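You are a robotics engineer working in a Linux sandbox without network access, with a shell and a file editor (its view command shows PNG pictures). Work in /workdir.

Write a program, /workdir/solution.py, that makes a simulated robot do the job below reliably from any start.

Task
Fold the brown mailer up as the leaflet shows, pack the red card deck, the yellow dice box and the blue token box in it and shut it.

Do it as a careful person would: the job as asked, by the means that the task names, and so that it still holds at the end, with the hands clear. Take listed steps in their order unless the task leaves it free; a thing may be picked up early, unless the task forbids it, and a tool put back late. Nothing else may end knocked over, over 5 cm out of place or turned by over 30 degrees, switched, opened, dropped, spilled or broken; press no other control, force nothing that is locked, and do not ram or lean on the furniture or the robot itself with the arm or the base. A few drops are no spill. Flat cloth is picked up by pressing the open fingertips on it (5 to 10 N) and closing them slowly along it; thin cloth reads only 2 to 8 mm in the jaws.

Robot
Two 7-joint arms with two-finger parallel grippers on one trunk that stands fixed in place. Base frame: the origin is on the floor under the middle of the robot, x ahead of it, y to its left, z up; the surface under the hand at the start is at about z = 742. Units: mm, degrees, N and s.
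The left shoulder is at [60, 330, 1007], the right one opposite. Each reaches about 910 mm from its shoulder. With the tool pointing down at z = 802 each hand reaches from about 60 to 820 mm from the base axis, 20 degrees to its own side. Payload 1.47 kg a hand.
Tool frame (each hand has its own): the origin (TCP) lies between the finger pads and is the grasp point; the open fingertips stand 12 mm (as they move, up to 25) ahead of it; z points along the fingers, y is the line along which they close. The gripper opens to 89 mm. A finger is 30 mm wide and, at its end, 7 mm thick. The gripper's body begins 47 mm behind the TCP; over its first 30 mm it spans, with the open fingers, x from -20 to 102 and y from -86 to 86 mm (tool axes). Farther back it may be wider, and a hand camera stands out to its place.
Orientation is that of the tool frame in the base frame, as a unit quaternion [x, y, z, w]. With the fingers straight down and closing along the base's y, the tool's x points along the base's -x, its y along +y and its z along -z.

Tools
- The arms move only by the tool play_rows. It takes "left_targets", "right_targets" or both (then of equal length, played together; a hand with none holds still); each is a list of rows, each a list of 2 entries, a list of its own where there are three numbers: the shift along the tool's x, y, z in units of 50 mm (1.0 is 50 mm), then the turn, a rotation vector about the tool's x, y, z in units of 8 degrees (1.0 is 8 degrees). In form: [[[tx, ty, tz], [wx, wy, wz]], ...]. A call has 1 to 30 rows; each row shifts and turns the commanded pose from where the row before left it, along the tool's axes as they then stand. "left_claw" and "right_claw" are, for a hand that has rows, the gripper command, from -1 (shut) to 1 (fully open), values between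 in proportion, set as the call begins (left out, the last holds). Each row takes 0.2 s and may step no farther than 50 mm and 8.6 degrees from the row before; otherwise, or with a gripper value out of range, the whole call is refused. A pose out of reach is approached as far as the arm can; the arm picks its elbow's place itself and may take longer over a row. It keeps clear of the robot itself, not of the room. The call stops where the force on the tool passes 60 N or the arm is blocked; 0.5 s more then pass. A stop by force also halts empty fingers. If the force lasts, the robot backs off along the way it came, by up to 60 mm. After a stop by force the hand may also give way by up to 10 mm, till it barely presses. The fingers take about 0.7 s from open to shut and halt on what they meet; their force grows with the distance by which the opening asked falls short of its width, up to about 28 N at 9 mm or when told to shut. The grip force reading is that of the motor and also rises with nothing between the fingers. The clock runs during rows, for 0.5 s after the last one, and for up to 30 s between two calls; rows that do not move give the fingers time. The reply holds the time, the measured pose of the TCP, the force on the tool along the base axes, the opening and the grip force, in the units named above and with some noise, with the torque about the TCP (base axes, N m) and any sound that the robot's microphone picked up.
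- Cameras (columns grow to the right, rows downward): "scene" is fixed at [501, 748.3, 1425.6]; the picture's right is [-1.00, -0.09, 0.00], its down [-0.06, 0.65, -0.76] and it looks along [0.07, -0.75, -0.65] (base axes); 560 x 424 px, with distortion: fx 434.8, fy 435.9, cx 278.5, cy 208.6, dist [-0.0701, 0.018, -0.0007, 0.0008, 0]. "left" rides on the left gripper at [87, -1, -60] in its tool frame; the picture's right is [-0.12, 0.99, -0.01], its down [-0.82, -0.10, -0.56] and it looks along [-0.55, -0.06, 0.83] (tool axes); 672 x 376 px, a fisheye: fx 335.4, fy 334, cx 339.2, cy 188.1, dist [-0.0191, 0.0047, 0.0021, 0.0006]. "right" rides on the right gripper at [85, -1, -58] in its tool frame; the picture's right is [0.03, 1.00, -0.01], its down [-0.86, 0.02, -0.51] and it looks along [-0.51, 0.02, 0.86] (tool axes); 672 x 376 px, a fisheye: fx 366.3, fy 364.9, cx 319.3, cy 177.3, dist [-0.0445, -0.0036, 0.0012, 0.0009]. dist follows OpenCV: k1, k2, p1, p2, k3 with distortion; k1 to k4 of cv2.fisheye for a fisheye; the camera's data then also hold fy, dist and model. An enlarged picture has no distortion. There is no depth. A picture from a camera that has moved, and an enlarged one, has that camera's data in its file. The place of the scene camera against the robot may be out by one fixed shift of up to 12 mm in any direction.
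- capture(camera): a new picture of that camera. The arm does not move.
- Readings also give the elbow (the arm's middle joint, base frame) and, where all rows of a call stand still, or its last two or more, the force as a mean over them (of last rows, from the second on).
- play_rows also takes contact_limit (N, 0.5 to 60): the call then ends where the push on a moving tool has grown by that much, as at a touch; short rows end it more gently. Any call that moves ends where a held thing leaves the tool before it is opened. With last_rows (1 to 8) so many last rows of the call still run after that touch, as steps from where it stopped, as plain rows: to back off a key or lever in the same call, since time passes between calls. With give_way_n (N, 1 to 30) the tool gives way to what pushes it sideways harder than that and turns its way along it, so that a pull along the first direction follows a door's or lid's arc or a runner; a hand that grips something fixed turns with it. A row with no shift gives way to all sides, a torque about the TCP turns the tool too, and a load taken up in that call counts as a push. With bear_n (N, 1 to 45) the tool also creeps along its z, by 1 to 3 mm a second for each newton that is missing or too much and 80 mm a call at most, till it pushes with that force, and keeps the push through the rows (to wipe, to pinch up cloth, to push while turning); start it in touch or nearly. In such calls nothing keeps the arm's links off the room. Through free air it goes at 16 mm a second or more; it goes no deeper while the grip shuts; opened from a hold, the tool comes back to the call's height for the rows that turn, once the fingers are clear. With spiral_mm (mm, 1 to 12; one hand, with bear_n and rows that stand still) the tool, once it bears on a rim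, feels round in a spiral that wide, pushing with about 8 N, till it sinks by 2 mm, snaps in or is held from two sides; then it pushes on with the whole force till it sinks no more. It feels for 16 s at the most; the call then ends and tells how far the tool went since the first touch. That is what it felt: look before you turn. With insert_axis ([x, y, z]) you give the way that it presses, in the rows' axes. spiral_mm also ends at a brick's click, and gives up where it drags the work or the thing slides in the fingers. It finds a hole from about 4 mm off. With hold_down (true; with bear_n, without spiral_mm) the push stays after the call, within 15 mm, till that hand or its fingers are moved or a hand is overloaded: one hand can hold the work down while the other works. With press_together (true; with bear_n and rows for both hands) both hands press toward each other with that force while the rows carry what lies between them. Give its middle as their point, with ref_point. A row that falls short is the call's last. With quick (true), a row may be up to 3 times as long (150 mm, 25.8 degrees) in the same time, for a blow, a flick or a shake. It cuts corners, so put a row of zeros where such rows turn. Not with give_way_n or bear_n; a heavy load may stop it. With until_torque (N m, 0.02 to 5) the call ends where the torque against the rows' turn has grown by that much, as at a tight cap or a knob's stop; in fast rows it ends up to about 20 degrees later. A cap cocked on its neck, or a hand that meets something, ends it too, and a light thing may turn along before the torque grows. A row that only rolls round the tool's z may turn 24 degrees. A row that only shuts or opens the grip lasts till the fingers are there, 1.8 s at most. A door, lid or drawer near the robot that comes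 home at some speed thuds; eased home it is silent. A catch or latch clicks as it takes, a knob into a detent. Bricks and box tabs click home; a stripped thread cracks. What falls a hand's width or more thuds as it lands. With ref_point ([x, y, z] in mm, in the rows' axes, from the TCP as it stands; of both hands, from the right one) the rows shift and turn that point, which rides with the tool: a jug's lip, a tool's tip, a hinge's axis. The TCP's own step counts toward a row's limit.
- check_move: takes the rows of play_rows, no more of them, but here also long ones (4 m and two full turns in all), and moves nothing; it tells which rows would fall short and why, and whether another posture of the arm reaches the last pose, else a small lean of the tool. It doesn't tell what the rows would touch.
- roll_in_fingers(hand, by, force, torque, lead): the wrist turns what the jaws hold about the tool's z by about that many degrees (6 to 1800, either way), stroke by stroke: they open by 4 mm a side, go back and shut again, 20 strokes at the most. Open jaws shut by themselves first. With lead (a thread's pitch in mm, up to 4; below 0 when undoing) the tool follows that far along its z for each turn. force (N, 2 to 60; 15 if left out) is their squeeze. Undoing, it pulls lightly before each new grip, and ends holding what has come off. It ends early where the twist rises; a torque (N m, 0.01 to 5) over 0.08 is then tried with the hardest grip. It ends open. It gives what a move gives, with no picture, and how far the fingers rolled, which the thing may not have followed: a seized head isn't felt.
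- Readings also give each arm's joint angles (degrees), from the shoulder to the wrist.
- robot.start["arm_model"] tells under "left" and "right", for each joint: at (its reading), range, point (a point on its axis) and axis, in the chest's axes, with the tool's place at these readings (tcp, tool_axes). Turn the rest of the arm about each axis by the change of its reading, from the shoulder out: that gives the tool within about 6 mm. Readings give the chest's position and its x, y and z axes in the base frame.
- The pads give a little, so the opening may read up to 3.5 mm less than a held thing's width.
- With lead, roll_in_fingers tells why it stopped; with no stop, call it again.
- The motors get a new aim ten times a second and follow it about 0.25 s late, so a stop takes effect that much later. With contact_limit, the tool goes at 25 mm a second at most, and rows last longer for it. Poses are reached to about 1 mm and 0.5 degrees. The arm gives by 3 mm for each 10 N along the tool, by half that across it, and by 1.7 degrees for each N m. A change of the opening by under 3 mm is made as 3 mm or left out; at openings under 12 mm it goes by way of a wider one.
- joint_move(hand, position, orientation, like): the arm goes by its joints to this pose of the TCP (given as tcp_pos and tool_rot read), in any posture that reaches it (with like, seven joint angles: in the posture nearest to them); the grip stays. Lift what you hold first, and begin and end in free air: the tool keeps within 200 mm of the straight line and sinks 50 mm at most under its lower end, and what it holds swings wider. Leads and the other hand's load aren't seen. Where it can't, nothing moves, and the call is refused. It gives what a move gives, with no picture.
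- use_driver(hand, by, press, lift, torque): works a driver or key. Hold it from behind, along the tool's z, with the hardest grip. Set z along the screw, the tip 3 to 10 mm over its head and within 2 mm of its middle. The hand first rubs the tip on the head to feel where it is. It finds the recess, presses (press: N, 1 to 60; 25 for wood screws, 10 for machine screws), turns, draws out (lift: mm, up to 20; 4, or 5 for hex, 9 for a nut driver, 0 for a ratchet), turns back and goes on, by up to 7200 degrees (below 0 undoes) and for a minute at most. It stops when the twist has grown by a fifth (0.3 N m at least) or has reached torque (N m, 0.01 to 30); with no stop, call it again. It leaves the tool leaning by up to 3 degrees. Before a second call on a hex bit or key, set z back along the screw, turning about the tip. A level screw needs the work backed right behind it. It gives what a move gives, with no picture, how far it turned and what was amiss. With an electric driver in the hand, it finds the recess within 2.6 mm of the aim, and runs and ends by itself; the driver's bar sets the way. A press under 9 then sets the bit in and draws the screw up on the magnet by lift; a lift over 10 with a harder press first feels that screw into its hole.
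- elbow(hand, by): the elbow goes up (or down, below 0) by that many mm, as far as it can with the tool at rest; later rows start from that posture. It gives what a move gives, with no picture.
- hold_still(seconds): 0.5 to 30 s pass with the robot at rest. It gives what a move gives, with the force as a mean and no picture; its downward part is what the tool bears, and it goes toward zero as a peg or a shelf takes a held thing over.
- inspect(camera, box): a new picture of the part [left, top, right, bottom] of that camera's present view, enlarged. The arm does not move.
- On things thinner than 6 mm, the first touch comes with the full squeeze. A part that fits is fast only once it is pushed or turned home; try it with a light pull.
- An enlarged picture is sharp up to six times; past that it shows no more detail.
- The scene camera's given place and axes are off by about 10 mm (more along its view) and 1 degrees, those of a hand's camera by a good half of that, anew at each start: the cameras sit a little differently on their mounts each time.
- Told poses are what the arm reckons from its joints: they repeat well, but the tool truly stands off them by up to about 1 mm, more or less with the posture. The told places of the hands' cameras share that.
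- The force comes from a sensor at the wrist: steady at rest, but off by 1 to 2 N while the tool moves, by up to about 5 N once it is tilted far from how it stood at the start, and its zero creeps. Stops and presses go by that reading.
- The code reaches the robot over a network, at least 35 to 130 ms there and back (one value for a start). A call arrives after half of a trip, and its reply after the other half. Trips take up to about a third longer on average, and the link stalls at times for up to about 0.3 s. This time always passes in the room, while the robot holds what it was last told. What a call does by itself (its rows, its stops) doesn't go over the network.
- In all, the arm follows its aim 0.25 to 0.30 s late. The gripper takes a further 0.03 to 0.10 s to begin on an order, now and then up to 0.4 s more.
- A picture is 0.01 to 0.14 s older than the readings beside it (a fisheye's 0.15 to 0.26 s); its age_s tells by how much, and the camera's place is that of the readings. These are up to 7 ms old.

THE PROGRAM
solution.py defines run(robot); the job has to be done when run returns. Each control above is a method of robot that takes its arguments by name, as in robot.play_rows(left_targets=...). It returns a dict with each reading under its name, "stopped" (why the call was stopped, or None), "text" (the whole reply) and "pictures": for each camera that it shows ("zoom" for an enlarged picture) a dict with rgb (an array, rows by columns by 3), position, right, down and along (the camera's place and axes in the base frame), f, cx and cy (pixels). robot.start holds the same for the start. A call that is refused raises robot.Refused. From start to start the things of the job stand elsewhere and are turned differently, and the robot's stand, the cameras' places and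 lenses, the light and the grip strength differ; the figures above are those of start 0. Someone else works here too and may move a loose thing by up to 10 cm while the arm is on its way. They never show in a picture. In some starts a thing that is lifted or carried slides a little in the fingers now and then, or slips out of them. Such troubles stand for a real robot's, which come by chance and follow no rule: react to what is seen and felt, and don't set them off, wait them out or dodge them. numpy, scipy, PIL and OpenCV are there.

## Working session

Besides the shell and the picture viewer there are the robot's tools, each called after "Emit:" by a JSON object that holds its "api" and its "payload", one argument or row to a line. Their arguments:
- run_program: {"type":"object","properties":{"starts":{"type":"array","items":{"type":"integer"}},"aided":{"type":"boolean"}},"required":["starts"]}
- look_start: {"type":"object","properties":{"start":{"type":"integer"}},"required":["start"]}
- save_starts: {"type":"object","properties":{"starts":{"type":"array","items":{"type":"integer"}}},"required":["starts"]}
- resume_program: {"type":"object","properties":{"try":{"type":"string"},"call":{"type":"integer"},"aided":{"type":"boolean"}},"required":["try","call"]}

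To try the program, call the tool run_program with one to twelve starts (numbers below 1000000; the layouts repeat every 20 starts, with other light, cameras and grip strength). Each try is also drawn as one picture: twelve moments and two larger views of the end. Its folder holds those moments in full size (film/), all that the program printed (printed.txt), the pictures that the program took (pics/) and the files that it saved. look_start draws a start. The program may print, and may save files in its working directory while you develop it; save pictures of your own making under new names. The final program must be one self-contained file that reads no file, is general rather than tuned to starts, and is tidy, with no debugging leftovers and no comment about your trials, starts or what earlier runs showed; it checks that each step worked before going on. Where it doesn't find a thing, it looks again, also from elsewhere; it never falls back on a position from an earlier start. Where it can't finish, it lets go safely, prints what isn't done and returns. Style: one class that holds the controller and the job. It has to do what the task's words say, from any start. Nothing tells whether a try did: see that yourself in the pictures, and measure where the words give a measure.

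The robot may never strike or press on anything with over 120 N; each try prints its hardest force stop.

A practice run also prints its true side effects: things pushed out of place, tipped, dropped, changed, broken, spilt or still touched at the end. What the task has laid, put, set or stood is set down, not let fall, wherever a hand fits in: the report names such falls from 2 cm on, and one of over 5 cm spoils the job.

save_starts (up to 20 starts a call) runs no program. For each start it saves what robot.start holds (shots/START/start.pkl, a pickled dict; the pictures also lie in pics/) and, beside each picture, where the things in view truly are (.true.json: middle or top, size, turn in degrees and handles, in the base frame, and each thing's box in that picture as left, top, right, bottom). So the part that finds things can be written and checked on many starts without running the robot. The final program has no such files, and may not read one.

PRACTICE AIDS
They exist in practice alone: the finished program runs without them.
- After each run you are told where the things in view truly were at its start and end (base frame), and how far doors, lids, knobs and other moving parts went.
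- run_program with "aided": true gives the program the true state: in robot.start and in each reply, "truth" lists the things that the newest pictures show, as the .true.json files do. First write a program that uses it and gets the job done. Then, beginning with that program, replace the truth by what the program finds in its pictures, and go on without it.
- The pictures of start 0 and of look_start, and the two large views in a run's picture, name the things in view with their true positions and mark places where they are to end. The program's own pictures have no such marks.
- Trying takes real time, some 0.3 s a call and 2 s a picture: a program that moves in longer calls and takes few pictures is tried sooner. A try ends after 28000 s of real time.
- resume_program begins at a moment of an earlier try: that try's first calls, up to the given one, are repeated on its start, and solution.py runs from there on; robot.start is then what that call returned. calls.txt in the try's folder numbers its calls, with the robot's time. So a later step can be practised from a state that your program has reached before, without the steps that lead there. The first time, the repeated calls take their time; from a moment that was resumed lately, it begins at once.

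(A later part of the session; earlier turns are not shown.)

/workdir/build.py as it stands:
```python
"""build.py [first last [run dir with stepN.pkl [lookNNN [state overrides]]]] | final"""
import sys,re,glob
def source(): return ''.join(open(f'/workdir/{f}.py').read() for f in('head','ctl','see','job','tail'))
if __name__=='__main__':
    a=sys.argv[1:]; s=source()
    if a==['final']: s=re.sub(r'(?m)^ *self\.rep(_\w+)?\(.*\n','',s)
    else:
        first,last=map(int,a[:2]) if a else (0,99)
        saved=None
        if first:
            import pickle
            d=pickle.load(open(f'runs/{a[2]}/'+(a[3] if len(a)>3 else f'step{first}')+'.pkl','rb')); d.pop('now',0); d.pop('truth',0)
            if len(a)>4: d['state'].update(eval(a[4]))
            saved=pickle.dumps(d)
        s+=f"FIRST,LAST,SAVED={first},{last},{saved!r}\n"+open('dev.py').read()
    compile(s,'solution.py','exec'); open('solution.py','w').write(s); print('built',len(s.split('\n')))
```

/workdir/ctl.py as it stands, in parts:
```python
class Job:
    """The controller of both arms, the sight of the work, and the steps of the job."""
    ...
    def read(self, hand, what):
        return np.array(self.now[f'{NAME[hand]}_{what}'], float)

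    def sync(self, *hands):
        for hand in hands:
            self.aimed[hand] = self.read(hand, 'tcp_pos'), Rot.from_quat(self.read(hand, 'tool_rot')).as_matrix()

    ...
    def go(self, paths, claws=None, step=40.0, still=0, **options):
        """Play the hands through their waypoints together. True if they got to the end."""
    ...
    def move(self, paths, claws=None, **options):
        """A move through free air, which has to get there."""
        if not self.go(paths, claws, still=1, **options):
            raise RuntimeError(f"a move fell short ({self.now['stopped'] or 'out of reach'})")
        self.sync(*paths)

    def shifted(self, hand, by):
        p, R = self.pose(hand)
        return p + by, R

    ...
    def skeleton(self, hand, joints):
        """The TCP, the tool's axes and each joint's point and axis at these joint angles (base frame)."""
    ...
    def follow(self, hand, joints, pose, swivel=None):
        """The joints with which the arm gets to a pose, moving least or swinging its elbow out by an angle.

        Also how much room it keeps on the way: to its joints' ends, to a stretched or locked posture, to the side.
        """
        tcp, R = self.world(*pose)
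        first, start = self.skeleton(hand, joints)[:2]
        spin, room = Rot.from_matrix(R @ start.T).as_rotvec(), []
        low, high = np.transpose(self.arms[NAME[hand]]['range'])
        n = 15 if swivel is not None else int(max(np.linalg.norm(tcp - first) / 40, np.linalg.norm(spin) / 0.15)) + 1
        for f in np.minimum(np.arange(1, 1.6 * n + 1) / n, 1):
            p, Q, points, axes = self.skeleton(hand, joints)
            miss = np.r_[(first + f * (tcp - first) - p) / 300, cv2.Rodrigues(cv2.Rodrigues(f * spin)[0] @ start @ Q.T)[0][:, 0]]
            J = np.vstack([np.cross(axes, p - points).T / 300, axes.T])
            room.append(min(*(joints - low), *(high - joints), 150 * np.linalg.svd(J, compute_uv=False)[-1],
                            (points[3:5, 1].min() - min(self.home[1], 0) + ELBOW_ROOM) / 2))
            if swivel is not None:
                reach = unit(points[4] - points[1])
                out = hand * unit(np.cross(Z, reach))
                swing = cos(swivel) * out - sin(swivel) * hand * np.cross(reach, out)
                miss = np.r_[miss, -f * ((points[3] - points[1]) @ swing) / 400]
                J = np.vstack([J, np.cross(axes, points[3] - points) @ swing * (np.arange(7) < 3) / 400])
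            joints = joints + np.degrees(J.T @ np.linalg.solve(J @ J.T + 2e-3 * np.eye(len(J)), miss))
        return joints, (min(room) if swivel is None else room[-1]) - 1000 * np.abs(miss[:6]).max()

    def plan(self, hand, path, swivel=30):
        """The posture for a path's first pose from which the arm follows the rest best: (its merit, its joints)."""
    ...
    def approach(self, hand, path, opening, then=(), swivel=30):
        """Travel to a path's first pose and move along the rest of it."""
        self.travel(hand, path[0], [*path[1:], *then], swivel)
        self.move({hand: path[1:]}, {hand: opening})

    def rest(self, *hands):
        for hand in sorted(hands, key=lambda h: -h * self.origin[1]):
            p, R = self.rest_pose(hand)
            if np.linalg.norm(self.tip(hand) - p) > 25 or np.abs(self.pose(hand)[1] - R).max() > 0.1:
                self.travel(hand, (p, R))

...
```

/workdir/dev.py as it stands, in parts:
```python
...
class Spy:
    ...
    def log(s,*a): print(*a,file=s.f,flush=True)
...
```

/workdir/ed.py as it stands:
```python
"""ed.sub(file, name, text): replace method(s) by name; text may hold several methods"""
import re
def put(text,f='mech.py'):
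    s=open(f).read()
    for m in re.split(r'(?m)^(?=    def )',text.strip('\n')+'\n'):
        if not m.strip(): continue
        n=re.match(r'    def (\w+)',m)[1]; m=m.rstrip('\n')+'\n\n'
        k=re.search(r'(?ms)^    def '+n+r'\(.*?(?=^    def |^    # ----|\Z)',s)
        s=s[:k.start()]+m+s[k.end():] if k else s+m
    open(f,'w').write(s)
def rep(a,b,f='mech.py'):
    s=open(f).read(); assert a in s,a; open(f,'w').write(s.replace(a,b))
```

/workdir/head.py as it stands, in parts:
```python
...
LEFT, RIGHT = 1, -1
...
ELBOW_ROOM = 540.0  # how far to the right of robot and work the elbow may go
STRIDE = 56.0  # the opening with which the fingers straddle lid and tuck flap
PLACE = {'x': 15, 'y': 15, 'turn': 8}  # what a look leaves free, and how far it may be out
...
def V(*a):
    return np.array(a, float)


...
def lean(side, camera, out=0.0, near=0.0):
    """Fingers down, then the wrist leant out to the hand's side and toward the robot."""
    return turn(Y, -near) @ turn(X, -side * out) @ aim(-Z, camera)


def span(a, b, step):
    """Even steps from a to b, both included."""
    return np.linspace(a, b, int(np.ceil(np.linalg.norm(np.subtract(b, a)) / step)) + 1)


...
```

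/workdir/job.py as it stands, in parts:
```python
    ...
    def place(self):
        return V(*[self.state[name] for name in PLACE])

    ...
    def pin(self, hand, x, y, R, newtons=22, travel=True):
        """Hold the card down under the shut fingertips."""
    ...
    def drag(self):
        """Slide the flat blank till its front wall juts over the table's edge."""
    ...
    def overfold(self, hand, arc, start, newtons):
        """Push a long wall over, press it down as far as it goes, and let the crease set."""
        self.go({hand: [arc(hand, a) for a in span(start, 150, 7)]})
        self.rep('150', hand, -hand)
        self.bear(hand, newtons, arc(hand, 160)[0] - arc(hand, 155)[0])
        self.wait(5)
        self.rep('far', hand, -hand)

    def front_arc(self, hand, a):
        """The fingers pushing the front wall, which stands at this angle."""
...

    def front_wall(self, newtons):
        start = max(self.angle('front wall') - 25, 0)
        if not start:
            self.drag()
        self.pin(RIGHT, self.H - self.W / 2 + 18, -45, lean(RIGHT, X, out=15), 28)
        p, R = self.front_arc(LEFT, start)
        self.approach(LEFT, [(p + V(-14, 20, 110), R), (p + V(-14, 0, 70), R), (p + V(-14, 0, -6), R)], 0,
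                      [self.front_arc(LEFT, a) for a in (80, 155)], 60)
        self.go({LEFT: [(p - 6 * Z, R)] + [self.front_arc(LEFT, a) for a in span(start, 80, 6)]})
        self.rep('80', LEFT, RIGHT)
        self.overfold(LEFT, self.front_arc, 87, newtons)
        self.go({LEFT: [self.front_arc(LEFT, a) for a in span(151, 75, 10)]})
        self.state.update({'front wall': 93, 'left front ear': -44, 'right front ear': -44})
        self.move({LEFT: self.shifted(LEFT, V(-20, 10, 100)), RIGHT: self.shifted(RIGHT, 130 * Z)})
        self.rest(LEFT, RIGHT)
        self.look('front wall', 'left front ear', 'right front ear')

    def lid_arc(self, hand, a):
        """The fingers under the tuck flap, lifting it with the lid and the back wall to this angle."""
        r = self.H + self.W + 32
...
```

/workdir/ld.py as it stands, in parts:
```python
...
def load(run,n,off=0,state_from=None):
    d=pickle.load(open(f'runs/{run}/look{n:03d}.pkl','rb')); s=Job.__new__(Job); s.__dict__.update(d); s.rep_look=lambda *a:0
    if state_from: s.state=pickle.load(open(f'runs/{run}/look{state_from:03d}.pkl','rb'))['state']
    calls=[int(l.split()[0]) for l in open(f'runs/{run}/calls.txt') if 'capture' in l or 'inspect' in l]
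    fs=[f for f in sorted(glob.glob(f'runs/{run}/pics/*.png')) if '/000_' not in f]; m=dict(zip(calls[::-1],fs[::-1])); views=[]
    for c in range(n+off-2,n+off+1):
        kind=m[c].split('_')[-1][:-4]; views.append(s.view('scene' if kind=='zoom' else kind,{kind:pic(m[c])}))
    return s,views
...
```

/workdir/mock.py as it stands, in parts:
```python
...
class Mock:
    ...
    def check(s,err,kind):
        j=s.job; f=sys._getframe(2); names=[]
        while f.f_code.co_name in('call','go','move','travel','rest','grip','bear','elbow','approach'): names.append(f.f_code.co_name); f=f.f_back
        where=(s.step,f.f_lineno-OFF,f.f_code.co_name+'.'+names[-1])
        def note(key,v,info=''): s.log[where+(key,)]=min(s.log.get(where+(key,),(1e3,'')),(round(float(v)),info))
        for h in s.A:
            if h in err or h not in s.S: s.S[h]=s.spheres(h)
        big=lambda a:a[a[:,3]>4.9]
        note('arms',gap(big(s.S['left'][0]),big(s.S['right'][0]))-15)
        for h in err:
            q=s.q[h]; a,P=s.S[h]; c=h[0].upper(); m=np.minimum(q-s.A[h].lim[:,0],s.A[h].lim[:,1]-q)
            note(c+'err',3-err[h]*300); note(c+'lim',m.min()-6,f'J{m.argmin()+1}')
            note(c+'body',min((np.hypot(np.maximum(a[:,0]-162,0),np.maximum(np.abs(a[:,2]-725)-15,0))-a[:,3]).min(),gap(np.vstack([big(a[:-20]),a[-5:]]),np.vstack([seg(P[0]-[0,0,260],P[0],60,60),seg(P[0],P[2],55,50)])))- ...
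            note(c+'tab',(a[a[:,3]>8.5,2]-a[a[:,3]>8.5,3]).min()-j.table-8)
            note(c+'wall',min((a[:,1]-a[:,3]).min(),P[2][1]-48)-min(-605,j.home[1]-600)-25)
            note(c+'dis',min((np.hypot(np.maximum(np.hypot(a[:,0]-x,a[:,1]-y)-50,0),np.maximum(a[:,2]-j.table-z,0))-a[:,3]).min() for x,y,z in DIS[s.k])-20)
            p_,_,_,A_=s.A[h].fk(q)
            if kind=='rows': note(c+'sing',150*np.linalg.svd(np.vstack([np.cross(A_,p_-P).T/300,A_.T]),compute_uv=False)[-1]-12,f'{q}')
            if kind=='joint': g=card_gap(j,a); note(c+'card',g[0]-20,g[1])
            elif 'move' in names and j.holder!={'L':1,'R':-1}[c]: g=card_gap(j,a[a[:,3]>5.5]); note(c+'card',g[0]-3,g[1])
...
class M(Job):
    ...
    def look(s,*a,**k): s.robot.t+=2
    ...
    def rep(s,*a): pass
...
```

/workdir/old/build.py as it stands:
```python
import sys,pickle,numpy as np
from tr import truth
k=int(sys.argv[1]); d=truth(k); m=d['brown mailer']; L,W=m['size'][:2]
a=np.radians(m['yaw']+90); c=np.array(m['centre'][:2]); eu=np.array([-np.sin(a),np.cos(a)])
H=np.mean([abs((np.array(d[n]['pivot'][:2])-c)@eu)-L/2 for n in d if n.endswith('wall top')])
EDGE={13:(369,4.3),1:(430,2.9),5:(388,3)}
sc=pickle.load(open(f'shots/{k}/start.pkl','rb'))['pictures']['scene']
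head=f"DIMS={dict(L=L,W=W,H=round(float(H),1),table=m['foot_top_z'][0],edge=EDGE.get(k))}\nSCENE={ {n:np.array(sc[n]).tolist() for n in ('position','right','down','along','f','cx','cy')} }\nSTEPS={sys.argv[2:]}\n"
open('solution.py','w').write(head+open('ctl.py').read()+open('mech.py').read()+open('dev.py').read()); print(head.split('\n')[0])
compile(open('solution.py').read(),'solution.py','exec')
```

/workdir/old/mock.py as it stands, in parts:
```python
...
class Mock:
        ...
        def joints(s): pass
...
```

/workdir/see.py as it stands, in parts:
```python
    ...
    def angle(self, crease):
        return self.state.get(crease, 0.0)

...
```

```bash
cd /workdir && sed -i 's/^\(.*\)s.t+=.6; return s.reply()/\1s.t+=.6; return s.reply()/' mock.py && OMP_NUM_THREADS=1 timeout 550 python3 mock.py "[6,17,19]" 99 2>&1 | tail -30 | cut -c1-200; python3 build.py
```

```text
348 front_wall.approach Ltab -5  n=3 [6, 17, 19]
350 front_wall.go Ltab -5  n=3 [6, 17, 19]
380 start_back_wall.move Ldis -5  n=1 [19]
437 ear.approach Lcard -1 left front ear r8 n=1 [17]
437 ear.approach Rcard -1 right front ear r8 n=1 [17]
776 tuck.go Llim -1 J7 n=1 [6]
built 1543
```

Emit:
{"api": "run_program", "payload": {
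  "starts": [4,5,6,7],
  "aided": true
}}

```text
start 4: the program ran to its end; ended at 268 s after 212 calls; force stops 0; side effects: none; picture: runs/055_start4/film.png
truly, at the start (base frame, mm): brown mailer middle [586.0, 144.0, 743.0], turned -89.0 degrees; red card deck middle [473.0, -225.0, 750.0], turned 118.0 degrees; brown mailer inside top [591.0, 144.0, 745.0], turned -89.0 degrees; yellow dice box middle [685.0, -250.0, 750.0], turned -68.0 degrees; blue token box middle [714.0, 395.0, 750.0], turned -130.0 degrees; brown mailer front wall middle [491.0, 142.0, 743.0], turned to 0.0 degrees (shut 90.0, open 0.0); brown mailer left front ear middle [490.0, 256.0, 743.0], turned to -0.0 degrees (shut 90.0, open 0.0); energy drink can middle [457.0, -413.0, 803.0], turned -53.0 degrees; brown mailer right front ear middle [494.0, 27.0, 743.0], turned to -0.0 degrees (shut 90.0, open 0.0); brown mailer right inner wall middle [590.0, -56.0, 743.0], turned to 0.0 degrees (shut 90.0, open 0.0); brown mailer left outer wall middle [584.0, 269.0, 743.0], turned to -0.0 degrees (shut 90.0, open 0.0); brown mailer right wall top middle [590.0, -19.0, 743.0], turned to 0.0 degrees (shut 90.0, open 0.0); brown mailer left wall top middle [583.0, 307.0, 743.0], turned to 0.0 degrees (shut 90.0, open 0.0); brown mailer left inner wall middle [582.0, 344.0, 743.0], turned to 0.0 degrees (shut 90.0, open 0.0); brown mailer right outer wall middle [589.0, 18.0, 743.0], turned to -0.0 degrees (shut 90.0, open 0.0); brown mailer back wall middle [682.0, 146.0, 743.0], turned to -0.0 degrees (shut 90.0, open 0.0)
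truly, at the end (base frame, mm): brown mailer middle [490.0, 138.0, 743.0], turned -90.0 degrees; red card deck middle [534.0, -244.0, 750.0], turned 119.0 degrees; brown mailer inside top [495.0, 138.0, 745.0], turned -90.0 degrees; yellow dice box middle [685.0, -250.0, 750.0], turned -68.0 degrees; blue token box middle [714.0, 395.0, 750.0], turned -130.0 degrees; brown mailer right outer wall middle [489.0, 13.0, 744.0], turned to 0.0 degrees (shut 90.0, open 0.0); brown mailer right back ear middle [584.0, 23.0, 744.0], turned to 0.0 degrees (shut 90.0, open 0.0); brown mailer back wall middle [586.0, 138.0, 743.0], turned to -0.0 degrees (shut 90.0, open 0.0); brown mailer right wall top middle [489.0, -25.0, 744.0], turned to 0.2 degrees (shut 90.0, open 0.0); brown mailer right front ear middle [395.0, 24.0, 744.0], turned to 0.0 degrees (shut 90.0, open 0.0); brown mailer right inner wall middle [489.0, -62.0, 744.0], turned to 0.0 degrees (shut 90.0, open 0.0); brown mailer front wall middle [395.0, 139.0, 744.0], turned to 0.0 degrees (shut 90.0, open 0.0); brown mailer right lid wing middle [679.0, 32.0, 744.0], turned to 0.0 degrees (shut 90.0, open 0.0); brown mailer lid middle [680.0, 137.0, 743.0], turned to 0.0 degrees (shut 90.0, open 0.0); brown mailer left inner wall middle [491.0, 338.0, 744.0], turned to 0.0 degrees (shut 90.0, open 0.0); brown mailer left wall top middle [491.0, 301.0, 744.0], turned to 0.1 degrees (shut 90.0, open 0.0)
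truly, parts that move: brown mailer front wall turns from 90 (shut) to 0 (open) degrees: 0 at the start, 0 to 0 on the way, 0 at the end; brown mailer left front ear turns from 90 (shut) to 0 (open) degrees: -0 at the start, -0 to -0 on the way, 0 at the end; brown mailer right front ear turns from 90 (shut) to 0 (open) degrees: -0 at the start, -0 to -0 on the way, 0 at the end; brown mailer right inner wall turns from 90 (shut) to 0 (open) degrees: 0 at the start, 0 to 0 on the way, 0 at the end; brown mailer left outer wall turns from 90 (shut) to 0 (open) degrees: -0 at the start, -0 to -0 on the way, -0 at the end; brown mailer right wall top turns from 90 (shut) to 0 (open) degrees: 0 at the start, 0 to 0.2 on the way, 0.2 at the end; brown mailer left wall top turns from 90 (shut) to 0 (open) degrees: 0 at the start, 0 to 0.1 on the way, 0.1 at the end; brown mailer left inner wall turns from 90 (shut) to 0 (open) degrees: 0 at the start, 0 to 0 on the way, 0 at the end
TROUBLE 1 raising the front wall it found no way there; nothing moved
cpu 15

start 5: the program ran to its end; ended at 196 s after 149 calls; force stops 0; side effects: none; picture: runs/055_start5/film.png
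truly, at the start (base frame, mm): brown mailer middle [556.0, 121.0, 748.0], turned -131.0 degrees; red card deck middle [696.0, 382.0, 755.0], turned 149.0 degrees; brown mailer inside top [560.0, 118.0, 750.0], turned -131.0 degrees; yellow dice box middle [654.0, -205.0, 755.0], turned 172.0 degrees; blue token box middle [506.0, -250.0, 755.0], turned -125.0 degrees; brown mailer right inner wall middle [418.0, -40.0, 748.0], turned to 0.0 degrees (shut 90.0, open 0.0); brown mailer right back ear middle [540.0, -40.0, 748.0], turned to 0.0 degrees (shut 90.0, open 0.0); brown mailer right wall top middle [441.0, -13.0, 748.0], turned to 0.0 degrees (shut 90.0, open 0.0); brown mailer front wall middle [486.0, 182.0, 748.0], turned to 0.0 degrees (shut 90.0, open 0.0); brown mailer right lid wing middle [618.0, -92.0, 748.0], turned to 0.0 degrees (shut 90.0, open 0.0); brown mailer right outer wall middle [464.0, 14.0, 748.0], turned to -0.0 degrees (shut 90.0, open 0.0); brown mailer left front ear middle [573.0, 281.0, 748.0], turned to -0.0 degrees (shut 90.0, open 0.0); brown mailer left outer wall middle [649.0, 227.0, 748.0], turned to -0.0 degrees (shut 90.0, open 0.0); brown mailer right front ear middle [400.0, 81.0, 748.0], turned to -0.0 degrees (shut 90.0, open 0.0); brown mailer left wall top middle [672.0, 255.0, 748.0], turned to 0.0 degrees (shut 90.0, open 0.0); brown mailer back wall middle [628.0, 59.0, 748.0], turned to -0.0 degrees (shut 90.0, open 0.0)
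truly, at the end (base frame, mm): brown mailer middle [474.0, 110.0, 749.0], turned -86.0 degrees; red card deck middle [696.0, 382.0, 755.0], turned 149.0 degrees; brown mailer inside top [478.0, 111.0, 750.0], turned -86.0 degrees; yellow dice box middle [654.0, -205.0, 755.0], turned 172.0 degrees; blue token box middle [506.0, -250.0, 755.0], turned -125.0 degrees; brown mailer right outer wall middle [484.0, -30.0, 749.0], turned to 0.0 degrees (shut 90.0, open 0.0); brown mailer right back ear middle [576.0, -14.0, 749.0], turned to 0.0 degrees (shut 90.0, open 0.0); brown mailer back wall middle [567.0, 117.0, 748.0], turned to -0.0 degrees (shut 90.0, open 0.0); brown mailer right wall top middle [487.0, -66.0, 749.0], turned to 0.0 degrees (shut 90.0, open 0.0); brown mailer right front ear middle [391.0, -28.0, 749.0], turned to 0.0 degrees (shut 90.0, open 0.0); brown mailer front wall middle [380.0, 103.0, 749.0], turned to 0.0 degrees (shut 90.0, open 0.0); brown mailer right inner wall middle [489.0, -102.0, 749.0], turned to 0.0 degrees (shut 90.0, open 0.0); brown mailer left inner wall middle [458.0, 322.0, 749.0], turned to 0.1 degrees (shut 90.0, open 0.0); brown mailer right lid wing middle [668.0, 3.0, 749.0], turned to 0.0 degrees (shut 90.0, open 0.0); brown mailer left wall top middle [460.0, 287.0, 749.0], turned to 0.2 degrees (shut 90.0, open 0.0); brown mailer lid middle [659.0, 124.0, 748.0], turned to 0.0 degrees (shut 90.0, open 0.0)
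truly, parts that move: brown mailer right inner wall turns from 90 (shut) to 0 (open) degrees: 0 at the start, 0 to 0 on the way, 0 at the end; brown mailer right back ear turns from 90 (shut) to 0 (open) degrees: 0 at the start, 0 to 0 on the way, 0 at the end; brown mailer right wall top turns from 90 (shut) to 0 (open) degrees: 0 at the start, 0 to 0 on the way, 0 at the end; brown mailer front wall turns from 90 (shut) to 0 (open) degrees: 0 at the start, 0 to 0 on the way, 0 at the end; brown mailer right lid wing turns from 90 (shut) to 0 (open) degrees: 0 at the start, 0 to 0 on the way, 0 at the end; brown mailer right outer wall turns from 90 (shut) to 0 (open) degrees: -0 at the start, -0 to 0.1 on the way, 0 at the end; brown mailer left front ear turns from 90 (shut) to 0 (open) degrees: -0 at the start, -0 to -0 on the way, 0 at the end; brown mailer left outer wall turns from 90 (shut) to 0 (open) degrees: -0 at the start, -0 to -0 on the way, 0 at the end
TROUBLE 1 raising the front wall it found no way there; nothing moved
cpu 11

start 6: the program ran to its end; ended at 839 s after 548 calls; force stops 0; side effects: none; picture: runs/055_start6/film.png
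truly, at the start (base frame, mm): brown mailer middle [466.0, -199.0, 747.0], turned -112.0 degrees; red card deck middle [525.0, -533.0, 753.0], turned -69.0 degrees; brown mailer inside top [470.0, -201.0, 748.0], turned -112.0 degrees; yellow dice box middle [788.0, 15.0, 753.0], turned 160.0 degrees; blue token box middle [556.0, -422.0, 753.0], turned -21.0 degrees; brown mailer left front ear middle [423.0, -50.0, 747.0], turned to -0.0 degrees (shut 90.0, open 0.0); brown mailer left wall top middle [529.0, -41.0, 747.0], turned to 0.0 degrees (shut 90.0, open 0.0); brown mailer left outer wall middle [515.0, -76.0, 747.0], turned to 0.0 degrees (shut 90.0, open 0.0); brown mailer left inner wall middle [543.0, -7.0, 747.0], turned to 0.0 degrees (shut 90.0, open 0.0); brown mailer front wall middle [377.0, -164.0, 747.0], turned to 0.0 degrees (shut 90.0, open 0.0); brown mailer left back ear middle [599.0, -121.0, 747.0], turned to 0.0 degrees (shut 90.0, open 0.0); brown mailer right inner wall middle [388.0, -391.0, 747.0], turned to 0.0 degrees (shut 90.0, open 0.0); brown mailer back wall middle [555.0, -235.0, 747.0], turned to -0.0 degrees (shut 90.0, open 0.0); brown mailer right wall top middle [402.0, -357.0, 747.0], turned to 0.0 degrees (shut 90.0, open 0.0); brown mailer right outer wall middle [416.0, -322.0, 747.0], turned to 0.0 degrees (shut 90.0, open 0.0); brown mailer right back ear middle [508.0, -348.0, 747.0], turned to 0.0 degrees (shut 90.0, open 0.0)
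truly, at the end (base frame, mm): brown mailer right wall top middle [510.0, -167.0, 815.0], turned to 87.5 degrees (shut 90.0, open 0.0); brown mailer left wall top middle [512.0, 23.0, 815.0], turned to 89.6 degrees (shut 90.0, open 0.0); brown mailer right lid wing middle [511.0, -157.0, 790.0], turned to 94.9 degrees (shut 90.0, open 0.0); brown mailer left lid wing middle [512.0, 13.0, 790.0], turned to 95.7 degrees (shut 90.0, open 0.0); brown mailer right outer wall middle [510.0, -171.0, 781.0], turned to 89.6 degrees (shut 90.0, open 0.0); brown mailer right inner wall middle [510.0, -164.0, 782.0], turned to 91.8 degrees (shut 90.0, open 0.0); brown mailer left outer wall middle [512.0, 27.0, 781.0], turned to 89.6 degrees (shut 90.0, open 0.0); brown mailer left inner wall middle [512.0, 19.0, 781.0], turned to 89.8 degrees (shut 90.0, open 0.0); brown mailer lid middle [511.0, -72.0, 815.0], turned to 88.5 degrees (shut 90.0, open 0.0); brown mailer tuck flap middle [452.0, -71.0, 785.0], turned to 91.1 degrees (shut 90.0, open 0.0); brown mailer front wall middle [449.0, -71.0, 781.0], turned to 89.2 degrees (shut 90.0, open 0.0); brown mailer back wall middle [572.0, -73.0, 781.0], turned to 91.1 degrees (shut 90.0, open 0.0)
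truly, parts that move: brown mailer left front ear turns from 90 (shut) to 0 (open) degrees: -0 at the start, -78.9 to 153.6 on the way, 89.5 at the end; brown mailer left wall top turns from 90 (shut) to 0 (open) degrees: 0 at the start, 0 to 99.3 on the way, 89.6 at the end; brown mailer left outer wall turns from 90 (shut) to 0 (open) degrees: 0 at the start, 0 to 90.4 on the way, 89.6 at the end; brown mailer left inner wall turns from 90 (shut) to 0 (open) degrees: 0 at the start, 0 to 109 on the way, 89.8 at the end; brown mailer front wall turns from 90 (shut) to 0 (open) degrees: 0 at the start, 0 to 161.7 on the way, 89.2 at the end; brown mailer left back ear turns from 90 (shut) to 0 (open) degrees: 0 at the start, -47.3 to 146.9 on the way, 89.5 at the end; brown mailer right inner wall turns from 90 (shut) to 0 (open) degrees: 0 at the start, 0 to 109.4 on the way, 91.8 at the end; brown mailer back wall turns from 90 (shut) to 0 (open) degrees: -0 at the start, -0.1 to 154.4 on the way, 91.1 at the end
cpu 30

start 7: the program ran to its end; ended at 241 s after 192 calls; force stops 0; side effects: none; picture: runs/055_start7/film.png
truly, at the start (base frame, mm): brown mailer middle [551.0, 101.0, 741.0], turned -66.0 degrees; red card deck middle [607.0, -235.0, 748.0], turned 20.0 degrees; brown mailer inside top [555.0, 103.0, 743.0], turned -66.0 degrees; yellow dice box middle [624.0, 408.0, 748.0], turned 63.0 degrees; blue token box middle [774.0, -74.0, 748.0], turned 161.0 degrees; brown mailer right front ear middle [513.0, -45.0, 741.0], turned to -0.0 degrees (shut 90.0, open 0.0); brown mailer right wall top middle [616.0, -47.0, 741.0], turned to 0.0 degrees (shut 90.0, open 0.0); brown mailer right inner wall middle [630.0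, -79.0, 741.0], turned to 0.0 degrees (shut 90.0, open 0.0); brown mailer front wall middle [464.0, 62.0, 741.0], turned to 0.0 degrees (shut 90.0, open 0.0); brown mailer right outer wall middle [602.0, -14.0, 741.0], turned to 0.0 degrees (shut 90.0, open 0.0); brown mailer left front ear middle [418.0, 171.0, 741.0], turned to -0.0 degrees (shut 90.0, open 0.0); brown mailer left inner wall middle [471.0, 280.0, 741.0], turned to 0.0 degrees (shut 90.0, open 0.0); brown mailer left wall top middle [485.0, 248.0, 741.0], turned to 0.0 degrees (shut 90.0, open 0.0); brown mailer left outer wall middle [500.0, 216.0, 741.0], turned to 0.0 degrees (shut 90.0, open 0.0); brown mailer left back ear middle [588.0, 246.0, 741.0], turned to 0.0 degrees (shut 90.0, open 0.0); brown mailer right back ear middle [684.0, 31.0, 741.0], turned to 0.0 degrees (shut 90.0, open 0.0)
truly, at the end (base frame, mm): brown mailer middle [479.0, 99.0, 741.0], turned -87.0 degrees; red card deck middle [607.0, -235.0, 748.0], turned 20.0 degrees; brown mailer inside top [484.0, 99.0, 743.0], turned -87.0 degrees; yellow dice box middle [629.0, 437.0, 748.0], turned 63.0 degrees; blue token box middle [700.0, -100.0, 748.0], turned 161.0 degrees; brown mailer right outer wall middle [487.0, -27.0, 741.0], turned to 0.0 degrees (shut 90.0, open 0.0); brown mailer right back ear middle [579.0, -13.0, 741.0], turned to 0.0 degrees (shut 90.0, open 0.0); brown mailer right wall top middle [489.0, -62.0, 741.0], turned to 0.2 degrees (shut 90.0, open 0.0); brown mailer back wall middle [574.0, 104.0, 741.0], turned to 0.0 degrees (shut 90.0, open 0.0); brown mailer right front ear middle [393.0, -24.0, 741.0], turned to 0.0 degrees (shut 90.0, open 0.0); brown mailer right inner wall middle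 [491.0, -97.0, 741.0], turned to 0.0 degrees (shut 90.0, open 0.0); brown mailer front wall middle [385.0, 93.0, 741.0], turned to 0.0 degrees (shut 90.0, open 0.0); brown mailer right lid wing middle [673.0, 4.0, 741.0], turned to 0.0 degrees (shut 90.0, open 0.0); brown mailer left inner wall middle [468.0, 295.0, 741.0], turned to 0.0 degrees (shut 90.0, open 0.0); brown mailer lid middle [667.0, 110.0, 741.0], turned to -0.0 degrees (shut 90.0, open 0.0); brown mailer left wall top middle [470.0, 260.0, 741.0], turned to 0.1 degrees (shut 90.0, open 0.0)
truly, parts that move: brown mailer right front ear turns from 90 (shut) to 0 (open) degrees: -0 at the start, -0 to -0 on the way, 0 at the end; brown mailer right wall top turns from 90 (shut) to 0 (open) degrees: 0 at the start, 0 to 0.2 on the way, 0.2 at the end; brown mailer right inner wall turns from 90 (shut) to 0 (open) degrees: 0 at the start, 0 to 0 on the way, 0 at the end; brown mailer front wall turns from 90 (shut) to 0 (open) degrees: 0 at the start, 0 to 0 on the way, 0 at the end; brown mailer right outer wall turns from 90 (shut) to 0 (open) degrees: 0 at the start, 0 to 0 on the way, 0 at the end; brown mailer left front ear turns from 90 (shut) to 0 (open) degrees: -0 at the start, -0 to -0 on the way, 0 at the end; brown mailer left inner wall turns from 90 (shut) to 0 (open) degrees: 0 at the start, 0 to 0 on the way, 0 at the end; brown mailer left wall top turns from 90 (shut) to 0 (open) degrees: 0 at the start, 0 to 0.1 on the way, 0.1 at the end
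TROUBLE 1 raising the front wall it found no way there; nothing moved
cpu 15
```

```bash
cd /workdir && python3 sm.py 055 | awk '!s[$0]++' | cut -c1-170 | head -40; for k in 4 5 7; do tail -22 runs/055_start$k/log.txt | sed 's/  */ /g'| cut -c1-160 | grep -v "^ [~^]" | tail -13 | sed -n '1,3p;11,13p'; done
```

```text
##### runs/055_start4
1 Refused: it found no way there; nothing moved
1 [121 148s] RETRY l:[-79.8 208.9 320.6] f[ 0.2 0. -0.1] o0 r:[ 25.9 -45.2 2. ] f[ -8.6 -10.8 28.4] o0 M=[-0.1 0.4 0.8] -0 t0
1 [142 179s] RETRY l:[-80.4 210.6 320.6] f[0.2 0. 0. ] o0 r:[ 25.2 -45.7 2. ] f[ -8.2 -10.1 28.2] o0 M=[-0.2 -0.1 0.8] -0 t0
1 [163 210s] RETRY l:[-80.2 212.8 320.6] f[ 0.1 -0. 0.1] o0 r:[ 25.3 -44.8 2. ] f[ -9. -10.3 29. ] o0 M=[-0.5 -0.1 0.8] 1 t0
1 [200 257s] RETRY l:[-83.9 206.3 320.6] f[ 0.2 -0.2 0.1] o0 r:[ 24.8 -44.9 1.9] f[ -8.1 -10.8 28.4] o0 M=[-0.4 -0.1 0.8] 1 t0
1 [204 266s] TROUBLE it found no way there; nothing moved l:[-83.2 206.6 320.2] f[ 0.1 -0.3 0. ] o0 r:[ 25. -63.4 280.2] f[ 0.2 -0.6 -0.2] o0 M=[-1.4 -4.1 0.8] 1 t0
last [-124.9 36.7 138.8 119.8 -23. 89.4 -145.4] [ -7.1 27.7 58.3 84.7 -13.9 68.6 49.7] | slides 1 drags 5
##### runs/055_start5
1 [74 100s] RETRY l:[-50.1 212.3 320. ] f[ 0.2 -0.1 0.2] o0 r:[ 22.1 -45.3 1.9] f[-7. -6.4 27.2] o0 M=[ 1.5 -0.7 0.6] -0 t0
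1 [95 127s] RETRY l:[-49.9 214.5 320. ] f[0.2 0.1 0.1] o0 r:[ 23.1 -45.9 1.7] f[-6.7 -7.4 28.5] o0 M=[ 0.8 -0.7 0.6] 1 t0
1 [116 154s] RETRY l:[-49.2 217.9 320. ] f[0.3 0.2 0.2] o0 r:[ 21.9 -45. 1.7] f[-7.1 -7.3 27.3] o0 M=[ 1.3 -0.8 0.6] 0 t0
1 [137 185s] RETRY l:[-49.3 219.7 320.1] f[0.3 0.1 0.3] o0 r:[ 22.1 -45.4 1.7] f[-6.4 -7.8 28.7] o0 M=[ 1.3 -0.9 0.6] 0 t0
1 [141 194s] TROUBLE it found no way there; nothing moved l:[-48.7 220. 319.7] f[ 0.5 -0. 0.2] o0 r:[ 20.9 -64.4 279.2] f[-0.1 0.1 0.1] o0 M=[-0. -4.8 1.6] 0 t0
last [-121.9 36.3 139.3 118.9 -22.8 90.3 -142.7] [-17.1 23.4 65.2 91.1 -10.7 68.3 43.4] | slides 0 drags 2
##### runs/055_start6
last [548 839s] LOOK 1.00 [511.4 -71.8 -0.8] err[0.4 0.2 0.2] LLW=90(96) RLW=90(95) | slides 4 drags 1
##### runs/055_start7
1 [103 131s] RETRY l:[-63. 212.6 320.1] f[-0.1 -0.2 -0. ] o0 r:[ 20.6 -44.9 2.8] f[-5.3 -6.8 28.5] o0 M=[0.2 0.5 1.8] 0 t0
1 [138 174s] RETRY l:[-61.6 213. 320.2] f[-0.2 -0.1 -0.1] o0 r:[ 20.5 -44.1 2.9] f[-5.4 -5.5 27. ] o0 M=[0.6 0.6 1.8] -0 t0
1 [159 200s] RETRY l:[-61. 212.7 320.1] f[-0.3 -0.2 -0. ] o0 r:[ 20.1 -45.3 2.9] f[-5.6 -6.5 28.7] o0 M=[-0.3 0.3 1.8] -0 t0
1 [180 226s] RETRY l:[-60.3 212.6 320.1] f[-0.3 -0.1 -0.1] o0 r:[ 19.5 -46.1 2.9] f[-6. -6.1 28.6] o0 M=[ 0.6 -0.1 1.8] -1 t0
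1 [184 240s] TROUBLE it found no way there; nothing moved l:[-59.6 212.7 319.8] f[-0.3 -0.4 -0.2] o0 r:[ 19. -65.4 280.7] f[-0.3 -0.6 -0.4] o0 M=[-3.6 -2.9 1.8] -1 t0
last [-119. 36.9 139.1 120.7 -23.1 88.7 -139.3] [-20.5 23.4 66.6 93. -10.3 67.1 42.1] | slides 3 drags 2
 File "solution.py", line 1502, in f
 r=getattr(s.robot,name)(**kw); s.n+=1; s.note(r,name in('capture','inspect'))
 # 202 ['stopped in row 3 (right hand): the held thing left the tool; the commanded pose is now the measured ']
[204 266s] TROUBLE it found no way there; nothing moved l:[-83.2 206.6 320.2] f[ 0.1 -0.3 0. ] o0 r:[ 25. -63.4 280.2] f[ 0.2 -0.6 -0.2] o0 M=[-1.4 -4.1 0.8] 1 
[-124.9 36.7 138.8 119.8 -23. 89.4 -145.4] [ -7.1 27.7 58.3 84.7 -13.9 68.6 49.7]
 File "solution.py", line 1502, in f
 r=getattr(s.robot,name)(**kw); s.n+=1; s.note(r,name in('capture','inspect'))
 # 139 ['stopped in row 2 (right hand): the held thing left the tool; the commanded pose is now the measured ']
[141 194s] TROUBLE it found no way there; nothing moved l:[-48.7 220. 319.7] f[ 0.5 -0. 0.2] o0 r:[ 20.9 -64.4 279.2] f[-0.1 0.1 0.1] o0 M=[-0. -4.8 1.6] 0 t0
[-121.9 36.3 139.3 118.9 -22.8 90.3 -142.7] [-17.1 23.4 65.2 91.1 -10.7 68.3 43.4]
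 File "solution.py", line 1502, in f
 r=getattr(s.robot,name)(**kw); s.n+=1; s.note(r,name in('capture','inspect'))
 # 182 ['stopped in row 3 (right hand): the held thing left the tool; the commanded pose is now the measured ']
[184 240s] TROUBLE it found no way there; nothing moved l:[-59.6 212.7 319.8] f[-0.3 -0.4 -0.2] o0 r:[ 19. -65.4 280.7] f[-0.3 -0.6 -0.4] o0 M=[-3.6 -2.9 1.8] -
[-119. 36.9 139.1 120.7 -23.1 88.7 -139.3] [-20.5 23.4 66.6 93. -10.3 67.1 42.1]
```

View /workdir/runs/055_start5/film.png

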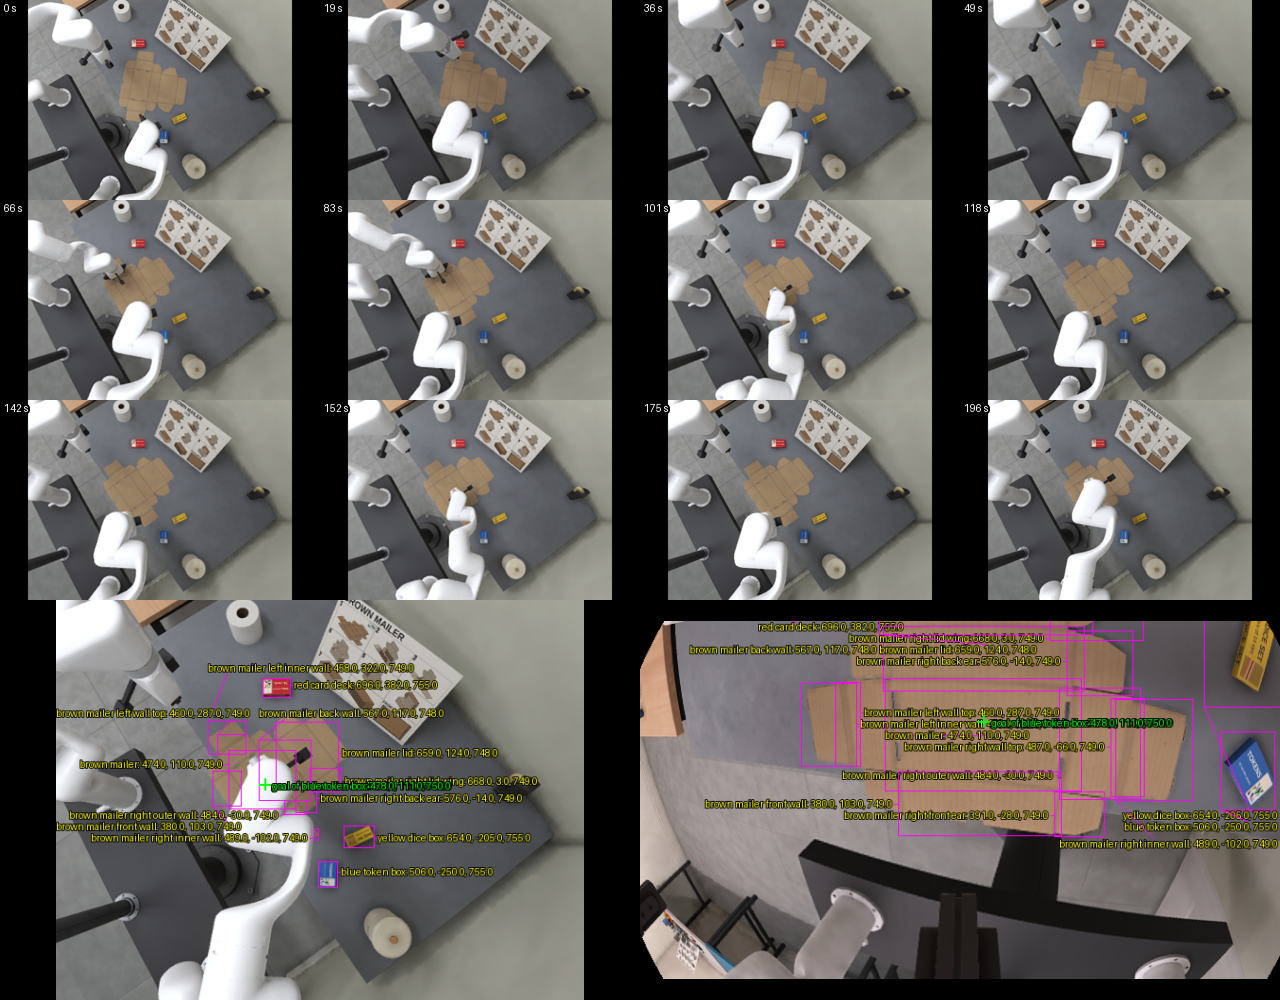

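```bash
cd /workdir && cat > e.py <<'E'
from ld import *
import os
for run in ['055_start4','055_start5','055_start7','055_start6','054_start17','054_start2','054_start0','053_start1']:
    L=open(f'runs/{run}/log.txt').read().split('\n')
    i=[i for i,l in enumerate(L) if '] 80 ' in l or 'RETRY' in l][0]
    n=[int(l[1:].split()[0]) for l in L[:i] if 'LOOK' in l][-1]
    d=pickle.load(open(f'runs/{run}/look{n:03d}.pkl','rb')); s=Job.__new__(Job); s.__dict__.update(d); s.sync(1,-1)
    p,R=s.front_arc(LEFT,0)
    path=[(p + V(-14, 20, 110), R), (p + V(-14, 0, 70), R), (p + V(-14, 0, -6), R)]+[s.front_arc(LEFT, a) for a in (80, 155)]
    m,like=s.plan(LEFT,path,60); q0=s.read(1,'joint angles'); like=V(*like)
    T=np.array([s.skeleton(1,q0+(like-q0)*f)[0] for f in np.linspace(0,1,11)])
    dev=np.linalg.norm(T-np.linspace(T[0],T[-1],11),axis=1).max()
    print(run,s.place(),round(m,1),like,'tcp',T[-1],'dev',round(dev),'sink',round(T[-1,2]-T[:,2].min()),'wrist',s.skeleton(1,like)[2][4])
E
python3 e.py
```

```text
Traceback (most recent call last):
  File "/workdir/e.py", line 7, in <module>
    d=pickle.load(open(f'runs/{run}/look{n:03d}.pkl','rb')); s=Job.__new__(Job); s.__dict__.update(d); s.sync(1,-1)
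                                                                                                       ~~~~~~^^^^^^
  File "<string>", line 186, in sync
AttributeError: 'Job' object has no attribute 'aimed'
```

```bash
cd /workdir && sed -i 's/s.sync(1,-1)/s.aimed={}; s.sync(1,-1)/' e.py && python3 e.py; python3 -c "
import pickle;d=pickle.load(open('/workdir/shots/0/start.pkl','rb'));print(d['arm_model']['left']['range'])"
```

```text
055_start4 [490.1 140.6   0.2] 5.4 [-116.2   64.2  108.2  175.6  -86.2   36.5  -24.5] tcp [335.8 193.1 856.9] dev 119 sink 0 wrist [ 218.8  342.  1032.3]
055_start5 [471.5 121.7   3.2] 4.2 [-109.5   66.5  113.3  176.8  -88.3   42.   -10.4] tcp [318.3 166.2 862.1] dev 115 sink 0 wrist [ 210.1  314.9 1043.3]
055_start7 [482.9 101.5   2.9] 8.8 [-98.1  63.5 107.9 172.2 -95.5  42.9  -1.7] tcp [330.  147.  853.9] dev 116 sink 0 wrist [ 233.1  298.  1039.6]
055_start6 [ 463.6 -172.7  -13.5] 15.0 [-31.6  59.1  91.  139.6 -99.4  50.3  12.5] tcp [326.3 -85.1 860. ] dev 99 sink 0 wrist [ 291.9   81.6 1054.2]
054_start17 [551.6 134.9  11.2] 15.0 [ -88.3   60.7  100.   162.6 -101.7   45.1    7.4] tcp [390.8 157.2 845.6] dev 117 sink 0 wrist [ 283.9  294.4 1036.5]
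054_start2 [477.   64.2  14.3] 15.0 [ -66.8   62.   107.1  164.5 -100.4   60.9   32.3] tcp [320.1  79.1 848.9] dev 97 sink 0 wrist [ 234.2  206.5 1056.3]
054_start0 [464.2   7.2  14.1] 15.0 [-47.7  60.6 105.7 157.5 -98.3  68.   41.5] tcp [298.5  20.4 856.4] dev 87 sink 0 wrist [ 222.   143.5 1070.2]
053_start1 [511.9 -90.    2.8] 15.0 [ -35.8   59.2   91.3  142.2 -103.3   57.2   27.3] tcp [357.9 -44.3 844.9] dev 95 sink 0 wrist [ 294.1  100.6 1048.8]
[[-175.0, 175.0], [-116.0, 118.0], [-175.0, 175.0], [-3.0, 181.0], [-175.0, 175.0], [-95.0, 178.0], [-175.0, 175.0]]
```

```bash
cd /workdir && sed -n 70,200p mock.py | cut -c1-260; nproc
```

```text
        s.cmd[hand]=(V(*position),Rot.from_quat(orientation).as_matrix()); q,e=s.A[hand].ik(like,*s.cmd[hand],n=60); s.t+=1+np.abs(q-s.q[hand]).max()/40
        for s.q[hand] in np.linspace(s.q[hand],q,9)[1:]: s.check({hand:e},'joint')
        return s.reply()
    def elbow(s,hand,by):
        a=s.A[hand]; z0=a.fk(s.q[hand])[2][3][2]
        for i in range(200):
            p,R,P,A=a.fk(s.q[hand]); d=z0+by-P[3][2]
            if abs(d)<3: break
            n=np.linalg.svd(np.vstack([np.cross(A,p-P).T/300,A.T]))[2][-1]; dz=a.fk(s.q[hand]+n)[2][3][2]-P[3][2]
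            s.q[hand],e=a.ik(s.q[hand]+n*np.sign(dz*d)*1.5,*s.cmd[hand])
        s.t+=2; return s.reply()
    def hold_still(s,seconds): s.t+=seconds; return s.reply()
OFF=sum(len(open(f+'.py').readlines()) for f in('head','ctl','see'))
class M(Job):
    def survey(s):
        T=truth(s.robot.k); m=T[MAILER]; s.state.update(x=m['centre'][0],y=m['centre'][1],turn=m['yaw']+90,table=m['centre'][2]-1.5,L=m['size'][0],W=m['size'][1],H=trueH(T)); s.home=s.origin; s.edge=EDG[s.robot.k]; s.slid=[]
        for n in ITEMS: s.state.update({(n,i):v for i,v in zip([*PLACE,'floor',*'LWH'],[*T[n]['centre'][:2],T[n]['yaw'],0,*T[n]['size']])})
        s.go({h:s.pose(h) for h in NAME},dict.fromkeys(NAME,0)); s.rest(1,-1)
    def look(s,*a,**k): s.robot.t+=2
    def find_items(s): s.robot.t+=3
    def rep(s,*a): pass
    rep_items=capture=pictures=rep
    def fit(s,*a): return 0
    def still_there(s,*a): return True
    def moved(s): return False
    def slide(s,name,spot,n):
        s.slid.append(f"{name[:3]}{V(s.state[name,'x'],s.state[name,'y'])}>{spot[:2]}@{s.robot.step}"); Job.slide(s,name,spot,n); s.state[name,'x'],s.state[name,'y']=spot[:2]
def one(k):
    r=Mock(k); s=r.job=M(r)
    for i,(what,step) in enumerate(s.steps()):
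        r.step=' '.join(what.split()[2:4])
        if i<=LAST:
            try: step()
            except RuntimeError as e: print(k,what,e)
    return k,r.log,r.t,s.slid
if __name__=='__main__':
    from multiprocessing import Pool
    LAST=int(sys.argv[2]) if len(sys.argv)>2 else 99; out={}
    for k,log,t,slid in Pool(2).map(one,eval(sys.argv[1])):
        if len(sys.argv)>3: print(k,round(t),*slid)
        for w,v in log.items():
            if v[0]<0: out.setdefault(w[1:],[]).append((v[0],k,v[1]))
    for w in sorted(out):
        v=sorted(out[w]); ks=list(dict.fromkeys(k for _,k,_ in v)); print(*w,v[0][0],v[0][2],f'n={len(ks)}',ks[:6])
2
```

```bash
cd /workdir && python3 - <<'E'
from ed import *
rep("note(c+'err',3-err[h]*300);","note(c+'J4',163-q[3]); note(c+'err',3-err[h]*300);",'mock.py')
rep("room.append(min(*(joints - low), *(high - joints), 150","room.append(min(*(joints - low), *(high - joints), ELBOW_FOLD - joints[3], 150",'ctl.py')
rep("STRIDE = ","ELBOW_FOLD = 172.0  # the elbow's angle at which the wrist comes too near the shoulder\nSTRIDE = ",'head.py')
put('''
    def front_wall(self, newtons):
        start = max(self.angle('front wall') - 25, 0)
        if not start:
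            self.drag()
        hand = RIGHT if self.origin[1] > 35 else LEFT  # the one that is not cramped by its shoulder
        self.pin(-hand, self.H - self.W / 2 + 18, -hand * 45, lean(-hand, X, out=15), 28)
        p, R = self.front_arc(hand, start)
        self.approach(hand, [(p + V(-14, hand * 20, 110), R), (p + V(-14, 0, 70), R), (p + V(-14, 0, -6), R)], 0,
                      [self.front_arc(hand, a) for a in (80, 155)], 60)
        self.go({hand: [(p - 6 * Z, R)] + [self.front_arc(hand, a) for a in span(start, 80, 6)]})
        self.rep('80', hand, -hand)
        self.overfold(hand, self.front_arc, 87, newtons)
        self.go({hand: [self.front_arc(hand, a) for a in span(151, 75, 10)]})
        self.state.update({'front wall': 93, 'left front ear': -44, 'right front ear': -44})
        self.move({hand: self.shifted(hand, V(-20, hand * 10, 100)), -hand: self.shifted(-hand, 130 * Z)})
        self.rest(LEFT, RIGHT)
        self.look('front wall', 'left front ear', 'right front ear')
''','job.py')
E
OMP_NUM_THREADS=1 timeout 570 python3 mock.py "range(20)" 99 2>&1 | tail -50 | cut -c1-160
```

```text
223 pin.move Rsing -2 [-73.   7.  96. 140.  27.  37. -96.] n=1 [9]
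248 hold_front.travel RJ4 -8  n=3 [15, 6, 16]
252 hold_front.move RJ4 -5  n=1 [15]
253 hold_front.go RJ4 -2  n=1 [15]
254 hold_front.go RJ4 -1  n=1 [15]
349 front_wall.approach LJ4 -1  n=1 [13]
349 front_wall.approach Ltab -5  n=13 [0, 1, 3, 6, 8, 9]
349 front_wall.approach Rtab -5  n=7 [2, 4, 5, 7, 14, 17]
351 front_wall.go Ltab -5  n=13 [0, 1, 3, 6, 8, 9]
351 front_wall.go Rtab -5  n=7 [2, 4, 5, 7, 14, 17]
381 start_back_wall.move Ldis -5  n=1 [19]
381 start_back_wall.move Rwall -16  n=2 [10, 8]
384 start_back_wall.go Rwall -11  n=2 [10, 8]
407 back_wall.go Lsing -3 [ -67.    5.   90.  135.   52.   44. -104.] n=1 [0]
438 ear.approach Lcard -1 left front ear r8 n=4 [8, 9, 16, 17]
438 ear.approach Rcard -1 right front ear r8 n=4 [8, 9, 16, 17]
438 ear.approach Rwall -15  n=2 [2, 14]
444 ear.move Rwall -24  n=2 [2, 14]
480 raise_side.go Rsing -6 [ -75.    3.   88.  133.   15.   45. -165.] n=1 [16]
560 roll.move Lsing -5 [ -56.   -0.   83.  127.    0.   53. -153.] n=3 [14, 7, 4]
560 roll.move Rsing -3 [ -56.   -2.   83.  127.    2.   53. -155.] n=1 [15]
739 crease_flap.approach Ldis -19  n=1 [7]
777 tuck.go Llim -5 J7 n=2 [15, 6]
```

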